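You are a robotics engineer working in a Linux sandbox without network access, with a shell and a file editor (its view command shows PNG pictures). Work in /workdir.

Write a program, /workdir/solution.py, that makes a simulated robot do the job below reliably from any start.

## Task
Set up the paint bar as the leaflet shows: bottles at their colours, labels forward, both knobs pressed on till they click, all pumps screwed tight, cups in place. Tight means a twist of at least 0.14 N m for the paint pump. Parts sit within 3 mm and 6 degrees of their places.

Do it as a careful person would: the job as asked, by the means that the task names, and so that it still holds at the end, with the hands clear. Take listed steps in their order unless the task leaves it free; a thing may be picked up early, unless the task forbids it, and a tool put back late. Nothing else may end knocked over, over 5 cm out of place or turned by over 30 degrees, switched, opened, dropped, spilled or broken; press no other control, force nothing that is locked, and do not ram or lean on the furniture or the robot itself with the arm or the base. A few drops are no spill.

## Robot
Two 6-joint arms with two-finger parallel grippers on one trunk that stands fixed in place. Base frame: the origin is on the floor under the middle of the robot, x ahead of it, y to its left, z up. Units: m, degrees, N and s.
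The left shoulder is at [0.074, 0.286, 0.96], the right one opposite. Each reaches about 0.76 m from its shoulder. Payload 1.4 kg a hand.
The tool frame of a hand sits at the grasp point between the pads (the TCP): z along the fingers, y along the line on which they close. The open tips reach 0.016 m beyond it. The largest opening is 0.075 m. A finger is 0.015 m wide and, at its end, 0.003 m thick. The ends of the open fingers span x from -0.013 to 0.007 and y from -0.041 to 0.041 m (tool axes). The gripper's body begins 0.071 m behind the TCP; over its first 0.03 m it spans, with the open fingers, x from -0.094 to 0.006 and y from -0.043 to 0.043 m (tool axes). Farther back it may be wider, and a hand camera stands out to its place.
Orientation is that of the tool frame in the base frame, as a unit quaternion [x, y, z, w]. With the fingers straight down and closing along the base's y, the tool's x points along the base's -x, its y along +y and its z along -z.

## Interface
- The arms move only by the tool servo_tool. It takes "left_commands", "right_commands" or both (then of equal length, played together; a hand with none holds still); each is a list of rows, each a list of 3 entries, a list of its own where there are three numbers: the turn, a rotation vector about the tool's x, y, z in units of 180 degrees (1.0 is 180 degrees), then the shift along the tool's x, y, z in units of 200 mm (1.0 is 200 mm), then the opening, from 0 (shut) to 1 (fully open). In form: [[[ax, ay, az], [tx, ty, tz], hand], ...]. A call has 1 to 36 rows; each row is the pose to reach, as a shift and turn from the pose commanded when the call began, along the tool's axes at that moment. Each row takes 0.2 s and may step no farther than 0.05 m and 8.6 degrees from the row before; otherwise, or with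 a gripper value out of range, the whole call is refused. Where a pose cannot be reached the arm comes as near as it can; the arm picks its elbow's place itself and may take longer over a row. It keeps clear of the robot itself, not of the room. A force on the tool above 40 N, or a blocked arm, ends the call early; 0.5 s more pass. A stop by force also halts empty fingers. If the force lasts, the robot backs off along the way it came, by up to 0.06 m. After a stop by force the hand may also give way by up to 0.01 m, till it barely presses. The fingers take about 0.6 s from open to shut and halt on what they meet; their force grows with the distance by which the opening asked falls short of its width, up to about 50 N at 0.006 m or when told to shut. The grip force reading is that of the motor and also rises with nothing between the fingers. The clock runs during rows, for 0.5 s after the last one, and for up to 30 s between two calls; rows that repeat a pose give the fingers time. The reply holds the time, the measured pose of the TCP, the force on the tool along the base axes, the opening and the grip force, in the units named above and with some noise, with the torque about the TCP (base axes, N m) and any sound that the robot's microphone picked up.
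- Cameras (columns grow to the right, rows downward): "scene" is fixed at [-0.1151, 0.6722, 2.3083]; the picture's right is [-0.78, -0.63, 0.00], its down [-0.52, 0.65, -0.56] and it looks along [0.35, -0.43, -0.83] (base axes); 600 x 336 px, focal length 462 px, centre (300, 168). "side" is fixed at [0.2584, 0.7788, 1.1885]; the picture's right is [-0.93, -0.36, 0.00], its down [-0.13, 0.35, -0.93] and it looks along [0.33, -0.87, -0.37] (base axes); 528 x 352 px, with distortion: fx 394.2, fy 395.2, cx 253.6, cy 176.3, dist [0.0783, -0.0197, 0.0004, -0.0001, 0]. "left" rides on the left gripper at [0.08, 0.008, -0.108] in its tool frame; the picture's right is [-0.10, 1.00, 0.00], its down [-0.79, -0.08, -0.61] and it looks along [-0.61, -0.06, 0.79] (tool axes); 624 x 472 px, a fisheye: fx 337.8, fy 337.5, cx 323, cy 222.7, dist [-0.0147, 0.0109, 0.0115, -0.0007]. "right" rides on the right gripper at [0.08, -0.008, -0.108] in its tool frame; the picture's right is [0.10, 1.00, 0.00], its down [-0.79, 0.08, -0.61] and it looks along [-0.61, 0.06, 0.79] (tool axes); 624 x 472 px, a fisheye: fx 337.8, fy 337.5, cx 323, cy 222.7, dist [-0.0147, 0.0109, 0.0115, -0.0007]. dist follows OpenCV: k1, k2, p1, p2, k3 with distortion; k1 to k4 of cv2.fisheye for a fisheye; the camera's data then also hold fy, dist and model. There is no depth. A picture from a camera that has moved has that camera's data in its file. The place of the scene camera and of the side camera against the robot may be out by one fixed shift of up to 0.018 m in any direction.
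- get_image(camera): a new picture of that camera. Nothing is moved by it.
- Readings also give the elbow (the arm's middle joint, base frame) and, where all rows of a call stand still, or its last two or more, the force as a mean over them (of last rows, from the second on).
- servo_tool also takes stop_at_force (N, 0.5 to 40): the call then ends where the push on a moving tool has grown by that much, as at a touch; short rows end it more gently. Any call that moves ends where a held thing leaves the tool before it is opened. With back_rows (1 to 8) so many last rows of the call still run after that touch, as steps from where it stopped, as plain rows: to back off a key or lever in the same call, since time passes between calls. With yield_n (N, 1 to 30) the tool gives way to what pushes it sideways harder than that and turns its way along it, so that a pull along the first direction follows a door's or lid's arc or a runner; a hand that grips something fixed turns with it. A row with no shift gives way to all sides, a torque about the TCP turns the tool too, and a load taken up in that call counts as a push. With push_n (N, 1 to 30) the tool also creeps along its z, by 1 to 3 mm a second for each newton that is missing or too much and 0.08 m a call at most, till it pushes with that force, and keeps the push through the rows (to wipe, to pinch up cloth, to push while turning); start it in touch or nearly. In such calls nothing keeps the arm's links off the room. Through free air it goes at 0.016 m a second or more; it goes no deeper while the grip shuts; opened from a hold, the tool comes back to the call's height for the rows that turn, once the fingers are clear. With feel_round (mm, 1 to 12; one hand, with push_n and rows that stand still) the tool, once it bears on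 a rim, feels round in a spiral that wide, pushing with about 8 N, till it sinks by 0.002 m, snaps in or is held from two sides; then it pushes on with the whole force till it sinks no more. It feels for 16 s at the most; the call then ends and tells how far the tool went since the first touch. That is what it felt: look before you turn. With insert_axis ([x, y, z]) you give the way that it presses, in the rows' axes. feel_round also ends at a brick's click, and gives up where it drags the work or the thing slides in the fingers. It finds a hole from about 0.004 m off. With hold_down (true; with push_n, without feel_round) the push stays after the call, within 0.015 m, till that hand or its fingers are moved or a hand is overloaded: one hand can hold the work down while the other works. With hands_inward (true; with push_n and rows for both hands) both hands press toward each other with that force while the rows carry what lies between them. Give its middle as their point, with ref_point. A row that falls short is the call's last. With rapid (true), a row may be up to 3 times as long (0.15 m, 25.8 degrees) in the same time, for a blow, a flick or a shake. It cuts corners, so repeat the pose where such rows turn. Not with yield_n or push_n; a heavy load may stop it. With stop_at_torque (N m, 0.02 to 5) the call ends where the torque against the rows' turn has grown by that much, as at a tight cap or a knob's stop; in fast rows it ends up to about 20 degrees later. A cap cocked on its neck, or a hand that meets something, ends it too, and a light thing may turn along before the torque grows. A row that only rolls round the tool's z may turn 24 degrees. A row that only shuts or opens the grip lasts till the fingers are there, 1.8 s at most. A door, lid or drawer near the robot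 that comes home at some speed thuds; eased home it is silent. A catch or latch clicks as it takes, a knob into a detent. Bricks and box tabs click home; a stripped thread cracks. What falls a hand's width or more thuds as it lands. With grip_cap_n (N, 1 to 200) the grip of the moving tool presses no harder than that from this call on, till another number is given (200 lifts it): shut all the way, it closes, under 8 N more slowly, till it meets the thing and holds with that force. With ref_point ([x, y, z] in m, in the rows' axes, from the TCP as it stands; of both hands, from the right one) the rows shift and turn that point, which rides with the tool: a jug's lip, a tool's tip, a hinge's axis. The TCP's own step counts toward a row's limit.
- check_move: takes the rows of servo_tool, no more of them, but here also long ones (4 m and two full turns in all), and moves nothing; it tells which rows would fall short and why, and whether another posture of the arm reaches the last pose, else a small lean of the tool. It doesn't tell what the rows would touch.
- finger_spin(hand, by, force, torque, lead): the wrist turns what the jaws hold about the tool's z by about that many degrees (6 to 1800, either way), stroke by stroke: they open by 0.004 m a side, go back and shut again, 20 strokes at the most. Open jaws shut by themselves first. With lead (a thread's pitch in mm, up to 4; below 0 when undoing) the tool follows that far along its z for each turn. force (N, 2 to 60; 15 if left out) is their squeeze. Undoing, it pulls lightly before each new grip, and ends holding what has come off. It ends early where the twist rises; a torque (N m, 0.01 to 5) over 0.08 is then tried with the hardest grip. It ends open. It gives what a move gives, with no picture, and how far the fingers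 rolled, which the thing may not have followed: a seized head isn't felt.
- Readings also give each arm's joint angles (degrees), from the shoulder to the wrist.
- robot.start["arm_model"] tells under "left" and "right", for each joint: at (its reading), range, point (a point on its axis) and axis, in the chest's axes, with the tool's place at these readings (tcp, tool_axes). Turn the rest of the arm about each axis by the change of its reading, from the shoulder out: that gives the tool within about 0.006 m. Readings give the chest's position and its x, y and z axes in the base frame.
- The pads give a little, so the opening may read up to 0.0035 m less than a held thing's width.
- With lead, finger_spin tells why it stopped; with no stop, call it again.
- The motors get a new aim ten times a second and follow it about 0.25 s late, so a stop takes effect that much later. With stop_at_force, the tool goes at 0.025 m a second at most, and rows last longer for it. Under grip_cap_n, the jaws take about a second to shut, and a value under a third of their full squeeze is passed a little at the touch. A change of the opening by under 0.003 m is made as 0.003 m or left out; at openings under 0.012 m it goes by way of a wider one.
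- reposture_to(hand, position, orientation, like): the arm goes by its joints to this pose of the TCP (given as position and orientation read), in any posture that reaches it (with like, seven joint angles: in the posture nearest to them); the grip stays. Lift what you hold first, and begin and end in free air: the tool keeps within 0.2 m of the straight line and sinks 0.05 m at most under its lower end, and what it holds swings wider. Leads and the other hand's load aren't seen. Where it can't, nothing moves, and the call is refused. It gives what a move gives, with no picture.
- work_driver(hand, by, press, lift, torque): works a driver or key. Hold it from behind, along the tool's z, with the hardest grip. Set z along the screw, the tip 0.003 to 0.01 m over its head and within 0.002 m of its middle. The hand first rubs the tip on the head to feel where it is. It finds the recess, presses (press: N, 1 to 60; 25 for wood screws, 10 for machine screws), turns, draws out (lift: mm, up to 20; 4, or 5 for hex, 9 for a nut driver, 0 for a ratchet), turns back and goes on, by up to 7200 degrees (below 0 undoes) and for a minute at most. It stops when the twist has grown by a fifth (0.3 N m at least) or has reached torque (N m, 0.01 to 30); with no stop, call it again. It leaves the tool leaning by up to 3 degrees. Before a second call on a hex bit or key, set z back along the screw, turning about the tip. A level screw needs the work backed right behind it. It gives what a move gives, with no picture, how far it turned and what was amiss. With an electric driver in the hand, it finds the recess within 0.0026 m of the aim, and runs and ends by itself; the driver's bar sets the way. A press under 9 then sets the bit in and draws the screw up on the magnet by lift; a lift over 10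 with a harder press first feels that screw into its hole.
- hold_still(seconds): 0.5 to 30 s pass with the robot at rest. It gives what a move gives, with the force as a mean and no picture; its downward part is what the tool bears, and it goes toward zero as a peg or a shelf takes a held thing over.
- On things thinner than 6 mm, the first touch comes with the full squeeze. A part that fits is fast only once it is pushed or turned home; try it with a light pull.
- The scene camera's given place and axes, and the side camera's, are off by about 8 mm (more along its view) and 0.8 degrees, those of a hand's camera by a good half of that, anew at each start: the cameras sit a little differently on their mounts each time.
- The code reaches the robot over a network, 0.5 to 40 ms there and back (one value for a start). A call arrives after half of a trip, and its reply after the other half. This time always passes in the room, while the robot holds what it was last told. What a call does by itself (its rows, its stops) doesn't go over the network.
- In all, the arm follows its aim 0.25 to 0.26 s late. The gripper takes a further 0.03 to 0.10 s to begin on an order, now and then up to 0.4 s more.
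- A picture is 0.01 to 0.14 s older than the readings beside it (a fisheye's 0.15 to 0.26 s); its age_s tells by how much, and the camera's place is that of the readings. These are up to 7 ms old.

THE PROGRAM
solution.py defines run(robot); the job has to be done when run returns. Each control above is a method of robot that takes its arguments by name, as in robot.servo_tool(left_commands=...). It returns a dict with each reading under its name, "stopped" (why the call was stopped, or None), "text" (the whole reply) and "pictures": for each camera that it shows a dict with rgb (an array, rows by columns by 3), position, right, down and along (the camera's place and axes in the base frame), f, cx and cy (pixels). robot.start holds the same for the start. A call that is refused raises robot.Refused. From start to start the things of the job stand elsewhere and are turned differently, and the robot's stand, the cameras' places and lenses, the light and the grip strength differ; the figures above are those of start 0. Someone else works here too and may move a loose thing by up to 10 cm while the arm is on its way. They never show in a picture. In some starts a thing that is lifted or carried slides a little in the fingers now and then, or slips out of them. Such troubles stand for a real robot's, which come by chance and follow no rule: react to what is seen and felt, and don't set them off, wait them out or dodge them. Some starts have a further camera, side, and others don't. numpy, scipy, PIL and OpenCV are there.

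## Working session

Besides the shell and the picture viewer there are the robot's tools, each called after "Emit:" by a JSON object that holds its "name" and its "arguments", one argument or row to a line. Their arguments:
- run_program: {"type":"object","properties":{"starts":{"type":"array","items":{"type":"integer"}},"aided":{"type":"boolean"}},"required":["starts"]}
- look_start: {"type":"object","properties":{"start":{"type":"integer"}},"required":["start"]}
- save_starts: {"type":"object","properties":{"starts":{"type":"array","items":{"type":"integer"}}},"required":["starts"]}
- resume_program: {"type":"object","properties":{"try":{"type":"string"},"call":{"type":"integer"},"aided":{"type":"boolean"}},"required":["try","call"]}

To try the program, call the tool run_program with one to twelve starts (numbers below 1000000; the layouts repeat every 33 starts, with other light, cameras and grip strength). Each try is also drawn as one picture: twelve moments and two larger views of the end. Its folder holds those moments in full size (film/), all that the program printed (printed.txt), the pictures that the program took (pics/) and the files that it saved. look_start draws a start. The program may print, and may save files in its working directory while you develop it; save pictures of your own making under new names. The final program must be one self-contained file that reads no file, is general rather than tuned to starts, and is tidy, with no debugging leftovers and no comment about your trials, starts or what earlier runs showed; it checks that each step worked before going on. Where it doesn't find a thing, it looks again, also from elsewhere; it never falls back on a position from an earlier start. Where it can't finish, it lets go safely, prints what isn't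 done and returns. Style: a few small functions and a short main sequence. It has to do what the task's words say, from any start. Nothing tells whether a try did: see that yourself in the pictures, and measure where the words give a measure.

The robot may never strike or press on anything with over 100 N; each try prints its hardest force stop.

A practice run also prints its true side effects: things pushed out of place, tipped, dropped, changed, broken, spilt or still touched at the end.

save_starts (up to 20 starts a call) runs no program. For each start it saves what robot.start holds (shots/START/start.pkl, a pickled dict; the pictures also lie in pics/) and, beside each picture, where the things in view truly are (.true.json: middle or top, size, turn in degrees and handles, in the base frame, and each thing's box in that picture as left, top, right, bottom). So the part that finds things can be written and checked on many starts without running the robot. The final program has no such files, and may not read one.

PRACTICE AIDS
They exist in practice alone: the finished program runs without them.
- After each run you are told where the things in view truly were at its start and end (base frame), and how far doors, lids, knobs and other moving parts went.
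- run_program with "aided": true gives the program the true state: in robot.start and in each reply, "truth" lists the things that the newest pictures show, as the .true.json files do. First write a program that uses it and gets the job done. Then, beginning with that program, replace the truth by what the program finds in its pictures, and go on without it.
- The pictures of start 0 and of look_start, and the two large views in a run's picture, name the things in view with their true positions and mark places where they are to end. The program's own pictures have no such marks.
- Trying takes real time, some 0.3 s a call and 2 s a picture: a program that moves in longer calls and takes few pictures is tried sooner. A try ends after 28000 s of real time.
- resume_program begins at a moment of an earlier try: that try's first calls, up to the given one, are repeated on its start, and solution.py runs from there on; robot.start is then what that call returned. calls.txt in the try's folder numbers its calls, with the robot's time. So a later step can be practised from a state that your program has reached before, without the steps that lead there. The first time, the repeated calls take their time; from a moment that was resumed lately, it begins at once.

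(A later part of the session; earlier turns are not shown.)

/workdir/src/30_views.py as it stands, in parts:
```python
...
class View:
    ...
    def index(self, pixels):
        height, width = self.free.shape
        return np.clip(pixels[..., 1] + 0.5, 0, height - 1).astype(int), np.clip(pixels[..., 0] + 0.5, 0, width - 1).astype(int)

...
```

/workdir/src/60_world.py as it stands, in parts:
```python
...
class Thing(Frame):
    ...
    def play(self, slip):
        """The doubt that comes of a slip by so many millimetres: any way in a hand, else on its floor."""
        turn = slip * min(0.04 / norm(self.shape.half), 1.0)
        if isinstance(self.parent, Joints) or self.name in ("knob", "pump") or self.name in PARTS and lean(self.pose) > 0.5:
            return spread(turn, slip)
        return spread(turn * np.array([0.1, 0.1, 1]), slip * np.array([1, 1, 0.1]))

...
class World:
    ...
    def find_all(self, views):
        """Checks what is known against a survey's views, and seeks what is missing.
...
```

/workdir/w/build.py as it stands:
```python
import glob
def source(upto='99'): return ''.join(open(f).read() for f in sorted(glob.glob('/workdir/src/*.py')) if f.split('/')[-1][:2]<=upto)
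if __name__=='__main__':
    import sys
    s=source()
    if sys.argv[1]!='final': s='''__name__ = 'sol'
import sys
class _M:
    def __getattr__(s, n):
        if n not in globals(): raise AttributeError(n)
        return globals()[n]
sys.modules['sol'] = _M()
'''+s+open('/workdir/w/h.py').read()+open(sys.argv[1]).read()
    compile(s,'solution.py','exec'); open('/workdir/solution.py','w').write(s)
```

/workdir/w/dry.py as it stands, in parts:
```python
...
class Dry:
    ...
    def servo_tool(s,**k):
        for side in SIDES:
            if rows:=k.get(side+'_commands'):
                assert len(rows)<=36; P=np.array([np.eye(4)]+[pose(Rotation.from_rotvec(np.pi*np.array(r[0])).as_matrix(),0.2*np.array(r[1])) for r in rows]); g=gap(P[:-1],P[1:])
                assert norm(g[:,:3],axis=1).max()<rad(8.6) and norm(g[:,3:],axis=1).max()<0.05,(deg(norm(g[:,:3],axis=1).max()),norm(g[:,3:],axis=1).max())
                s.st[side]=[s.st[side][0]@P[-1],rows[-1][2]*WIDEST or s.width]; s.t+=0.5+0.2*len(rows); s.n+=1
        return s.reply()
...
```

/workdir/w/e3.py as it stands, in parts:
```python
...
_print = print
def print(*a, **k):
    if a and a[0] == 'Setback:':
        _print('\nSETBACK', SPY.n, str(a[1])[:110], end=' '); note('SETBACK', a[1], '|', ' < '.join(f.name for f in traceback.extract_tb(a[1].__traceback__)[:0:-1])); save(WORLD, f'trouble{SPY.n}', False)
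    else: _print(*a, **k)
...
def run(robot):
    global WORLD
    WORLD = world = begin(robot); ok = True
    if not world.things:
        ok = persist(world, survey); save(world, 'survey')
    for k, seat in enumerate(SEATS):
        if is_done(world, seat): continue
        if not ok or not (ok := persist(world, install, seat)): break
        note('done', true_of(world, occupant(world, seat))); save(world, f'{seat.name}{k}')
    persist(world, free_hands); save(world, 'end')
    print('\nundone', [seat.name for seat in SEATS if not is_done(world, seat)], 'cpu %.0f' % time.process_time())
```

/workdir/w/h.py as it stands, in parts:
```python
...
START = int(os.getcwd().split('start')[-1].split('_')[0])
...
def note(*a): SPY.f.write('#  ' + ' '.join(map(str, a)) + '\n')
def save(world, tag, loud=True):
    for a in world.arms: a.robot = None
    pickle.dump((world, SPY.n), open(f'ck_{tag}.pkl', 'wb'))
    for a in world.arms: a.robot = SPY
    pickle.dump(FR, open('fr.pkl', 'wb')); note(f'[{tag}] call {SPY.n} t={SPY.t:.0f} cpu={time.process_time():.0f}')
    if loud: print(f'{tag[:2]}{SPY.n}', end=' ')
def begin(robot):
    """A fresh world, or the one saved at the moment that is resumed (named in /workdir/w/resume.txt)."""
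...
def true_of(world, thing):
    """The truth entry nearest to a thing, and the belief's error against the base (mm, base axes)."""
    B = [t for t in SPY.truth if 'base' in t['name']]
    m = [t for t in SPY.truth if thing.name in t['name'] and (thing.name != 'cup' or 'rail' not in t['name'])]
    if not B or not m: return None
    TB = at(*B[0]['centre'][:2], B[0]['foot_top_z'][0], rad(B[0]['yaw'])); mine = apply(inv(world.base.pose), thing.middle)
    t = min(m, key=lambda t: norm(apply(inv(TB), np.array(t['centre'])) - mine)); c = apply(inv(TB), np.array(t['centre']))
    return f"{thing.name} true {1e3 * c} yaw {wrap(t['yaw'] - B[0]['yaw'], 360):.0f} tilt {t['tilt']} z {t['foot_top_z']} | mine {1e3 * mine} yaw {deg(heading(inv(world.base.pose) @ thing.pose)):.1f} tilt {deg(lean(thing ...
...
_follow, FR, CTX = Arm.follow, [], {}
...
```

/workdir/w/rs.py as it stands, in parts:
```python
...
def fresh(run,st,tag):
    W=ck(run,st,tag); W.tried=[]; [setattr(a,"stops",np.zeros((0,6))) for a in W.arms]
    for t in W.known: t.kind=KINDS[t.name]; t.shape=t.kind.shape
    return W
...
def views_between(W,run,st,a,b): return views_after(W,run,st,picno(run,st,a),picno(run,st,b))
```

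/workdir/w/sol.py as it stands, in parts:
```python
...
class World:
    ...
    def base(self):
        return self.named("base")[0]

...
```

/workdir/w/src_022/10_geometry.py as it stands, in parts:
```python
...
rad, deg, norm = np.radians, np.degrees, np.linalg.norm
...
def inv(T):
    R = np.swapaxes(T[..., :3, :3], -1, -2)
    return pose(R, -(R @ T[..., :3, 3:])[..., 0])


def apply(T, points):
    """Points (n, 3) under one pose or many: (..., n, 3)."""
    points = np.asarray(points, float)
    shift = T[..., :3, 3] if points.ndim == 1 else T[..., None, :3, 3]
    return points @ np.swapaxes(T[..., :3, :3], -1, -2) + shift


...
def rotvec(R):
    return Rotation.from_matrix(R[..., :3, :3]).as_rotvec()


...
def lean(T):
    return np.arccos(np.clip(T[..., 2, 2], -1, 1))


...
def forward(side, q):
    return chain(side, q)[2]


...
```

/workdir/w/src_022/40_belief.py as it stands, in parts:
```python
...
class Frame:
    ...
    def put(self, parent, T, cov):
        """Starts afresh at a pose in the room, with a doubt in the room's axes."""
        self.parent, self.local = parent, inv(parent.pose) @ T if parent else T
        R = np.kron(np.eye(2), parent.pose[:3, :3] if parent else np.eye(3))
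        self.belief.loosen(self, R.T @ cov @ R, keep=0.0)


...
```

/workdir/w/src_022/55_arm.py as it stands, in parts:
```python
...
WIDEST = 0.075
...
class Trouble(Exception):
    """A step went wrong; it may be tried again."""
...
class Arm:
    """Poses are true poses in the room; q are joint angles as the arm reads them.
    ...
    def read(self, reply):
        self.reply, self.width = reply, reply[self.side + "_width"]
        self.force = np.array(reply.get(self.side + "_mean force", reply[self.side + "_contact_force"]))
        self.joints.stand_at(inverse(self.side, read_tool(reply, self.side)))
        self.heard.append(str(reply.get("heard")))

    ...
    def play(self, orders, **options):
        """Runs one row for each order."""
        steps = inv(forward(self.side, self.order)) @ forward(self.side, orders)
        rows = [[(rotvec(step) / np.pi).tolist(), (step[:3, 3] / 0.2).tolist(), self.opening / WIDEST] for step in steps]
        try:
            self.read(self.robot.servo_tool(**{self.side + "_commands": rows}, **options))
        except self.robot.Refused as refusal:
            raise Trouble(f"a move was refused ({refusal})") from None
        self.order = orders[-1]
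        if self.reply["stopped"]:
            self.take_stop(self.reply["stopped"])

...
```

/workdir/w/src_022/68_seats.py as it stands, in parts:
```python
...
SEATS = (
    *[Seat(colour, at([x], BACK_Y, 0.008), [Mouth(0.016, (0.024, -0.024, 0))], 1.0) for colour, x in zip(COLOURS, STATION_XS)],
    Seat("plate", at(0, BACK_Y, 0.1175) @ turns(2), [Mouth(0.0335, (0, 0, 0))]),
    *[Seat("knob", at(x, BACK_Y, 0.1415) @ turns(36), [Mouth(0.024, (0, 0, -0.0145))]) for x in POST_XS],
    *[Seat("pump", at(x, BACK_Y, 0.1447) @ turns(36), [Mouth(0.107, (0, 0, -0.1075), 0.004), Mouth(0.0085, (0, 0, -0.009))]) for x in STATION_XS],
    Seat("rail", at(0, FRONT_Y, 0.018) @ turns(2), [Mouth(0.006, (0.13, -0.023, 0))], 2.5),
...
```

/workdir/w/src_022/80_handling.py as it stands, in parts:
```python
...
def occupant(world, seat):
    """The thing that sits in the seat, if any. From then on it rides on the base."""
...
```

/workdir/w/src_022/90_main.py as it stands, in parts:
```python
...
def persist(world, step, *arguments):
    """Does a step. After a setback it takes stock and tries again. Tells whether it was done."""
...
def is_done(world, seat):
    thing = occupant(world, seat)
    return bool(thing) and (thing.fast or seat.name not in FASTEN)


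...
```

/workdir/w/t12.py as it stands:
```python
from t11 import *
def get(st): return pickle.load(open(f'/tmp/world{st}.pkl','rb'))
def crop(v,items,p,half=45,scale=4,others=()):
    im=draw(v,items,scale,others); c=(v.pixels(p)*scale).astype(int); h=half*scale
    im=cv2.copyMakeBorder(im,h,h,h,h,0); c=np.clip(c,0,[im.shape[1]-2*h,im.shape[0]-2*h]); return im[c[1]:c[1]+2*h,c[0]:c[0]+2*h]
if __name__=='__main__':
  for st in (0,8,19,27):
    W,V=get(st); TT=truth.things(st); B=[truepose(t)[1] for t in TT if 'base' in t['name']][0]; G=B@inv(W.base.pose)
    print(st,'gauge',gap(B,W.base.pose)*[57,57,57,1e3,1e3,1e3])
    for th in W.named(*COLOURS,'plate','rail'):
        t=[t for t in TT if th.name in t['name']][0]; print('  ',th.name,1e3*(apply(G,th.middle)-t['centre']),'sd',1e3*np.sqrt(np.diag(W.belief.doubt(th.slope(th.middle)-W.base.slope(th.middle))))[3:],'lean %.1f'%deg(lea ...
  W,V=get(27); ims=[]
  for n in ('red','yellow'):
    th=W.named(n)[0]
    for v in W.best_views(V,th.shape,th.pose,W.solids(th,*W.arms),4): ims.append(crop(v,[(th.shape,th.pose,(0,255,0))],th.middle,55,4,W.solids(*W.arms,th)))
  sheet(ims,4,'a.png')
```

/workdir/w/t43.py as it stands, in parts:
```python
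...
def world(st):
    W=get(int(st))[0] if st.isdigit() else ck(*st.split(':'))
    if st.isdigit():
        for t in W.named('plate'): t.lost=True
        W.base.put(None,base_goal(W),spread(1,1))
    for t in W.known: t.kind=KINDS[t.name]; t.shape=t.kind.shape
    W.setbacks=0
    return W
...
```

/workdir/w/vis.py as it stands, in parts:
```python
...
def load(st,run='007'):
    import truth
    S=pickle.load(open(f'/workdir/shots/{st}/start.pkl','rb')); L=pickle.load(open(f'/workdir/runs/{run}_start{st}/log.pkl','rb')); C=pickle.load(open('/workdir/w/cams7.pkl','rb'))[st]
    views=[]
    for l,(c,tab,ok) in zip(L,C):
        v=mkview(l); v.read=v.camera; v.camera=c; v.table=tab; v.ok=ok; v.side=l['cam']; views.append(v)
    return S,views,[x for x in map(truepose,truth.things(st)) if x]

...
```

View /workdir/w/a.png

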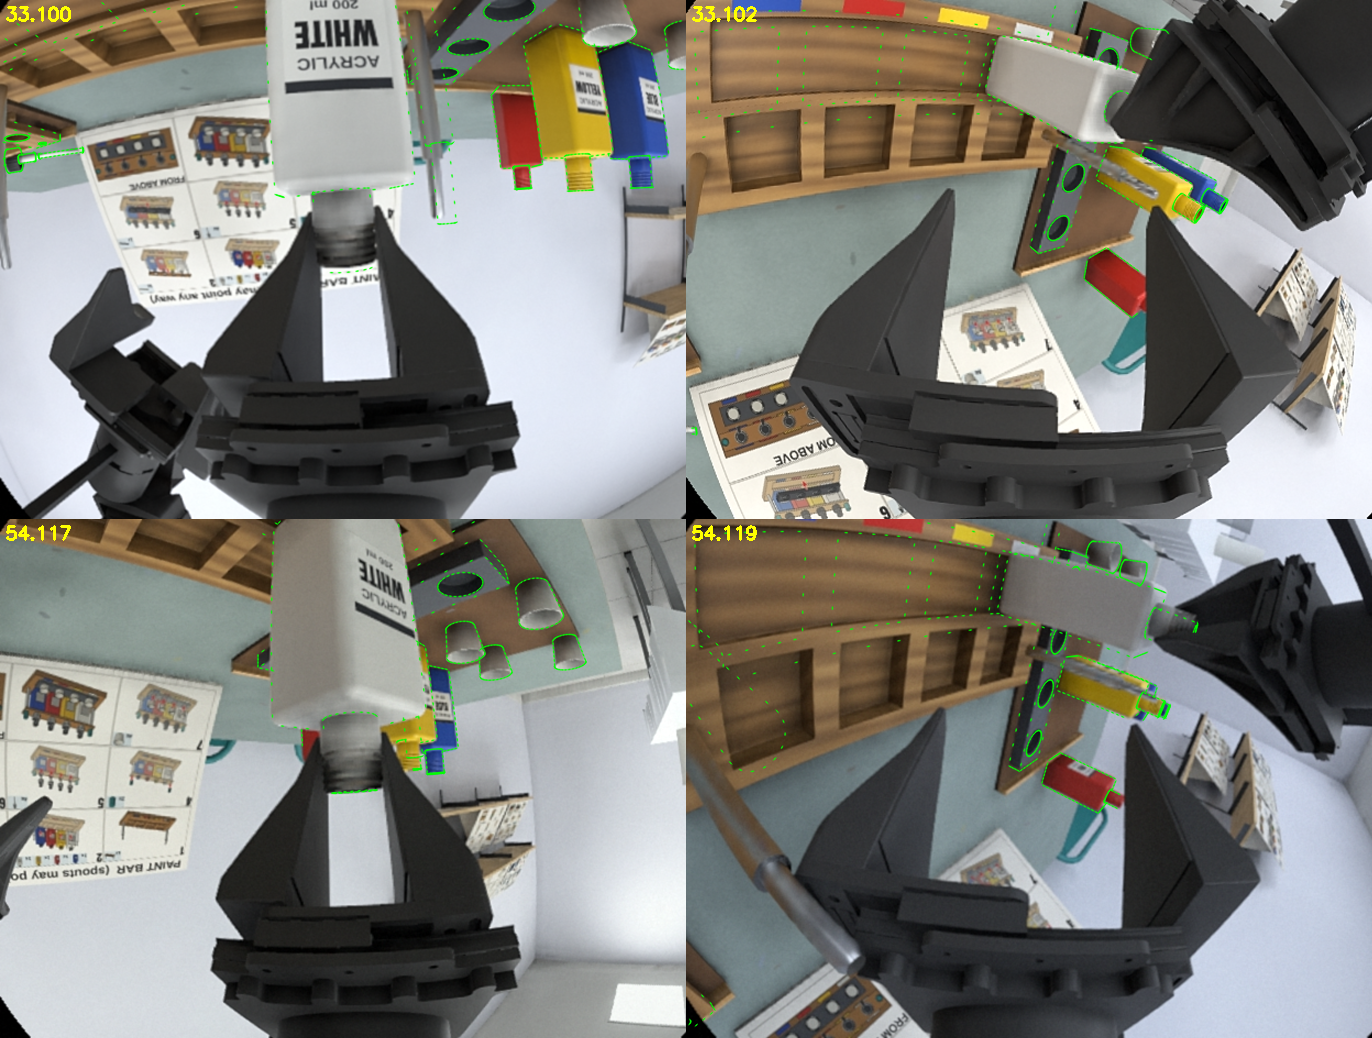

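```bash
cd /workdir/w; cat > e4.py <<'E'
exec(open('/workdir/w/e3.py').read())
# forced drops: while carrying to a seat, the fingers let go for a moment
_rng = np.random.default_rng(START)
DROPS = {int(k): float(_rng.uniform(0.25, 1.0)) for k in (_rng.integers(0, 4), _rng.choice([4, 5, 6, 7, 8, 9, 10]), _rng.choice([4, 5, 7, 11, 11, 11]), _rng.integers(12, 16))}
if START % 2: DROPS.pop(sorted(DROPS)[int(_rng.integers(len(DROPS)))])
ARMED = {}
_insert, _play = insert, Arm.play
def insert(world, plan, seat):
    k = [s is seat for s in SEATS].index(True)
    if k in DROPS: ARMED['t'] = SPY.t + 4.2 * DROPS.pop(k)
    try: _insert(world, plan, seat)
    finally: ARMED.clear()
def _p(self, orders, **o):
    if not (self.load and ARMED and not o and (SPY.t + 0.2 * len(orders) + 0.5 > ARMED['t'] or CTX.get('push') is not None)): return _play(self, orders, **o)
    k = int(np.clip((ARMED.pop('t') - SPY.t) / 0.2, 0, max(len(orders) - 3, 0))); orders = np.array([*orders, orders[-1], orders[-1]])[:k + 3]
    steps = inv(forward(self.side, self.order)) @ forward(self.side, orders)
    rows = [[(rotvec(s) / np.pi).tolist(), (s[:3, 3] / 0.2).tolist(), 0.0 if i < k else min((self.width + 0.014) / WIDEST, 1)] for i, s in enumerate(steps)]
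    self.read(self.robot.servo_tool(**{self.side + '_commands': rows})); self.order = orders[-1]
    self.opening = min((self.width + 0.002) / WIDEST, 1) * WIDEST; _play(self, [self.order] * 2); self.opening = 0.0; _play(self, [self.order]); _play(self, [self.order] * 3)
    _print('\nDROP', self.load.name, SPY.n, np.round(1e3 * apply(inv(WORLD.base.pose), self.load.middle)).tolist(), 'w %.0f' % (1e3 * self.width), end=' '); note('DROP', self.load.name)
    raise Trouble('forced drop')
Arm.play = _p
def run(robot):
    global WORLD
    WORLD = world = begin(robot); failed = []
    if robot.start.get('t', 0) > 1: DROPS.clear()
    if not world.things:
        persist(world, survey); save(world, 'survey')
    for k, seat in enumerate(SEATS):
        if is_done(world, seat) or len(failed) > 1 or 4 <= k <= 10 and failed or k > 11 and 11 in failed: continue
        if not persist(world, install, seat):
            failed.append(k); _print('\nFAILED', k, end=' '); continue
        note('done', true_of(world, occupant(world, seat))); save(world, f'{seat.name}{k}', False)
    persist(world, free_hands); save(world, 'end')
    print('\nundone', [seat.name for seat in SEATS if not is_done(world, seat)], 'cpu %.0f' % time.process_time())
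E
sed -i "s/_print('\\\\nSETBACK', SPY.n, str(a\[1\])\[:110\], end=' ')/_print('|', SPY.n, str(a[1])[4:44], end=' ')/" e3.py; grep -c "_print('|'" e3.py
cat rs.py; cat t76.py | head -20
```

```text
1
# rebuild the views of the survey that follows a checkpoint
from vis import *
import glob,json
def views_after(W,run,st,a,b):
    V=[]
    fs=sorted(glob.glob(f'/workdir/runs/{int(run):03d}_start{st}/pics/*.png'),key=lambda s:int(s.split('/')[-1].split('_')[0]))
    for f in fs:
        n,side=f.split('/')[-1][:-4].split('_')
        if not a<int(n)<=b or side not in SIDES: continue
        p=json.load(open(f[:-3]+'json')); p['rgb']=cv2.imread(f)[...,::-1]; arm=W.arms[side=='right']; q0=arm.joints.q
        arm.joints.stand_at(inverse(side,read_camera(p)@inv(arm.mount))); arm.width=WIDEST; v=arm.snap(p); v.screens=[(Balls(*W.other(arm).balls(posture(W.other(arm),*SURVEY[-1]))),np.eye(4))]; v.n=int(n); V.append(v)
    return V
def fresh(run,st,tag):
    W=ck(run,st,tag); W.tried=[]; [setattr(a,"stops",np.zeros((0,6))) for a in W.arms]
    for t in W.known: t.kind=KINDS[t.name]; t.shape=t.kind.shape
    return W
if __name__=='__main__':
    W=fresh(18,6,'trouble1826'); V=views_after(W,18,6,1826,1879); print([v.n for v in V]); W.recall(V,[W.base]); W.recall(V)
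    print(W.base.pose[:3,3],[ (t.name,t.pose[:3,3]) for t in W.named('rack','right tray')])
    kind=KINDS['pump']; spots=np.stack(grid(np.arange(W.edge,0.85,0.005),np.arange(-0.77,0.6,0.005)),1)
    for tw in W.named('pump'): spots=spots[norm(spots-tw.pose[:2,3],axis=1)>0.022]
    for rests in kind.rests:
        for T in hunches(V,kind,rests,spots,5):
            e,T2,_=W.weigh(V,'pump',T); print(T[:3,3],T[:3,2],'%.1f'%e,W.vacant(PUMP,T,0.008))
def picno(run,st,n):
    """pics-folder number of the last picture taken up to log call n"""
    import re
    ns=[int(l.split()[0]) for l in open(f'/workdir/runs/{int(run):03d}_start{st}/log.txt',errors='ignore') if re.match(r'\d+ pic',l)]
    fs=sorted(k for f in glob.glob(f'/workdir/runs/{int(run):03d}_start{st}/pics/*.png') if (k:=int(f.split('/')[-1].split('_')[0])))
    k=sum(x<=n for x in ns); return fs[k-1] if k else 0
def views_between(W,run,st,a,b): return views_after(W,run,st,picno(run,st,a),picno(run,st,b))
from rs import *
import time
LIP=Shape(TRAY.solids[1:]); LEGS=Shape(RACK.solids[1:])
for st,tag,a,b,true in ((39,'trouble1152',1152,1258,(0.70,-0.40)),(39,'trouble1258',1258,1359,(0.70,-0.40)),(39,'survey',0,103,(0.70,-0.40)),(59,'survey',0,100,(0.69,-0.43)),(32,'survey',0,104,(0.65,-0.45)),(54,'trouble119',119,215,(0.42,-0.39))):
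    W=fresh(22,st,tag); W.setbacks=1; V=views_between(W,22,st,a,b); W.recall(V,[W.base]); W.recall(V)
    kind=KINDS['pump']; spots=np.stack(grid(np.arange(W.edge,0.85,0.005),np.arange(-0.77,0.6,0.005)),1)
    for tw in W.named('pump'): spots=spots[norm(spots-tw.pose[:2,3],axis=1)>0.022]
    A=[(t.shape,t.pose) for t in W.named('leaflet',*PARTS)]; B=A+[(LIP,t.pose) for t in W.named('right tray')]+[(t.shape,t.pose) for t in W.named('rack')]
    for nv in (16,len(V)):
      for lab,S in (('none',[]),('parts',A),('all',B)):
        for v in V: v.explain(S)
        out=[]
        for T in hunches(V[:nv],'pump',kind.rests[0],spots,5,[]):
            if norm(T[:2,3]-true)<0.05: out.append('%.1f'%W.weigh(V[:nv],'pump',T)[0])
            else: out.append('.')
        print(st if lab=='none' else '',nv,lab,' '.join(out),end=' | ')
      print()
```

```bash
cd /workdir/w; grep -n "trouble" ../runs/022_start31/log.txt | head -4;  grep -n "trouble" ../runs/021_start22/log.txt | tail -3; grep -n "trouble" ../runs/020_start18/log.txt | head -3; cat > t80.py <<'E'
from rs import *
import time
for run,st,tag,a,b,name in ((22,31,'trouble141',143,190,'yellow'),(21,22,'trouble1228',1230,1277,'cup'),(20,18,'trouble467',469,516,'knob')):
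    W=fresh(run,st,tag); W.setbacks=1
    for arm in W.arms:
        if arm.load: t=arm.load; t.put(None,t.pose,t.play(2)); t.lost=True; arm.load=None
    V=views_between(W,run,st,a,b); t0=time.time(); W.find_all(V)
    print(st,len(V),'%.0fs'%(time.time()-t0),t.name,t.lost,1e3*t.middle,deg(lean(t.pose)),[x.name for x in W.known if x.lost])
E
python t80.py
```

```text
172:#  [trouble141] call 141 t=181 cpu=30
270:#  [trouble235] call 235 t=340 cpu=47
363:#  [trouble325] call 325 t=501 cpu=63
452:#  [trouble411] call 411 t=645 cpu=80
1675:#  [trouble1228] call 1228 t=1705 cpu=101
1722:#  [trouble1269] call 1269 t=1745 cpu=102
1900:#  [trouble1409] call 1409 t=1906 cpu=113
137:#  [trouble117] call 117 t=166 cpu=23
610:#  [trouble467] call 467 t=604 cpu=53
1168:#  [trouble898] call 898 t=1247 cpu=82
31 15 20s yellow False [494.46  49.7  810.12] 32.201064962550774 []
22 12 7s cup False [414.68 188.33 761.79] 0.14118627706945933 []
18 13 5s knob False [ 304.12 -241.04  755.7 ] 88.07570346449567 []
```

```bash
cd /workdir; python w/build.py w/e4.py && rm -rf w/src_023 && cp -r src w/src_023; rm -rf runs/01[0-7]_*; df -h . | tail -1; cd w; timeout 500 python dry.py 8 2>&1 | tail -5 | cut -c1-300
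```

```text
/dev/vda        252G   18G   64G  22% /
8 ra:l1.7/t30/w46 ba:r1.9/t0/w16 wh:l1.8/t44/w22 ye:l1.4/t30/w22 re:l2.9/t60/w22 bl:l1.9/t44/w22 pl:r1.7/t10/w42 kn:r2.6/t13/w18 kn:l0.9/t15/w0 kn:r2.7/t46/w18 kn:r0.8/t10/w0 pu:r1.9/t30/w33 (l140) (l150) (l150) (r140) (r150) pu:r3.1/t18/w21 pu:r2.7/t19/w33 (r160) (r200) (r160) (r200) pu:r3.5/t42/w1
```

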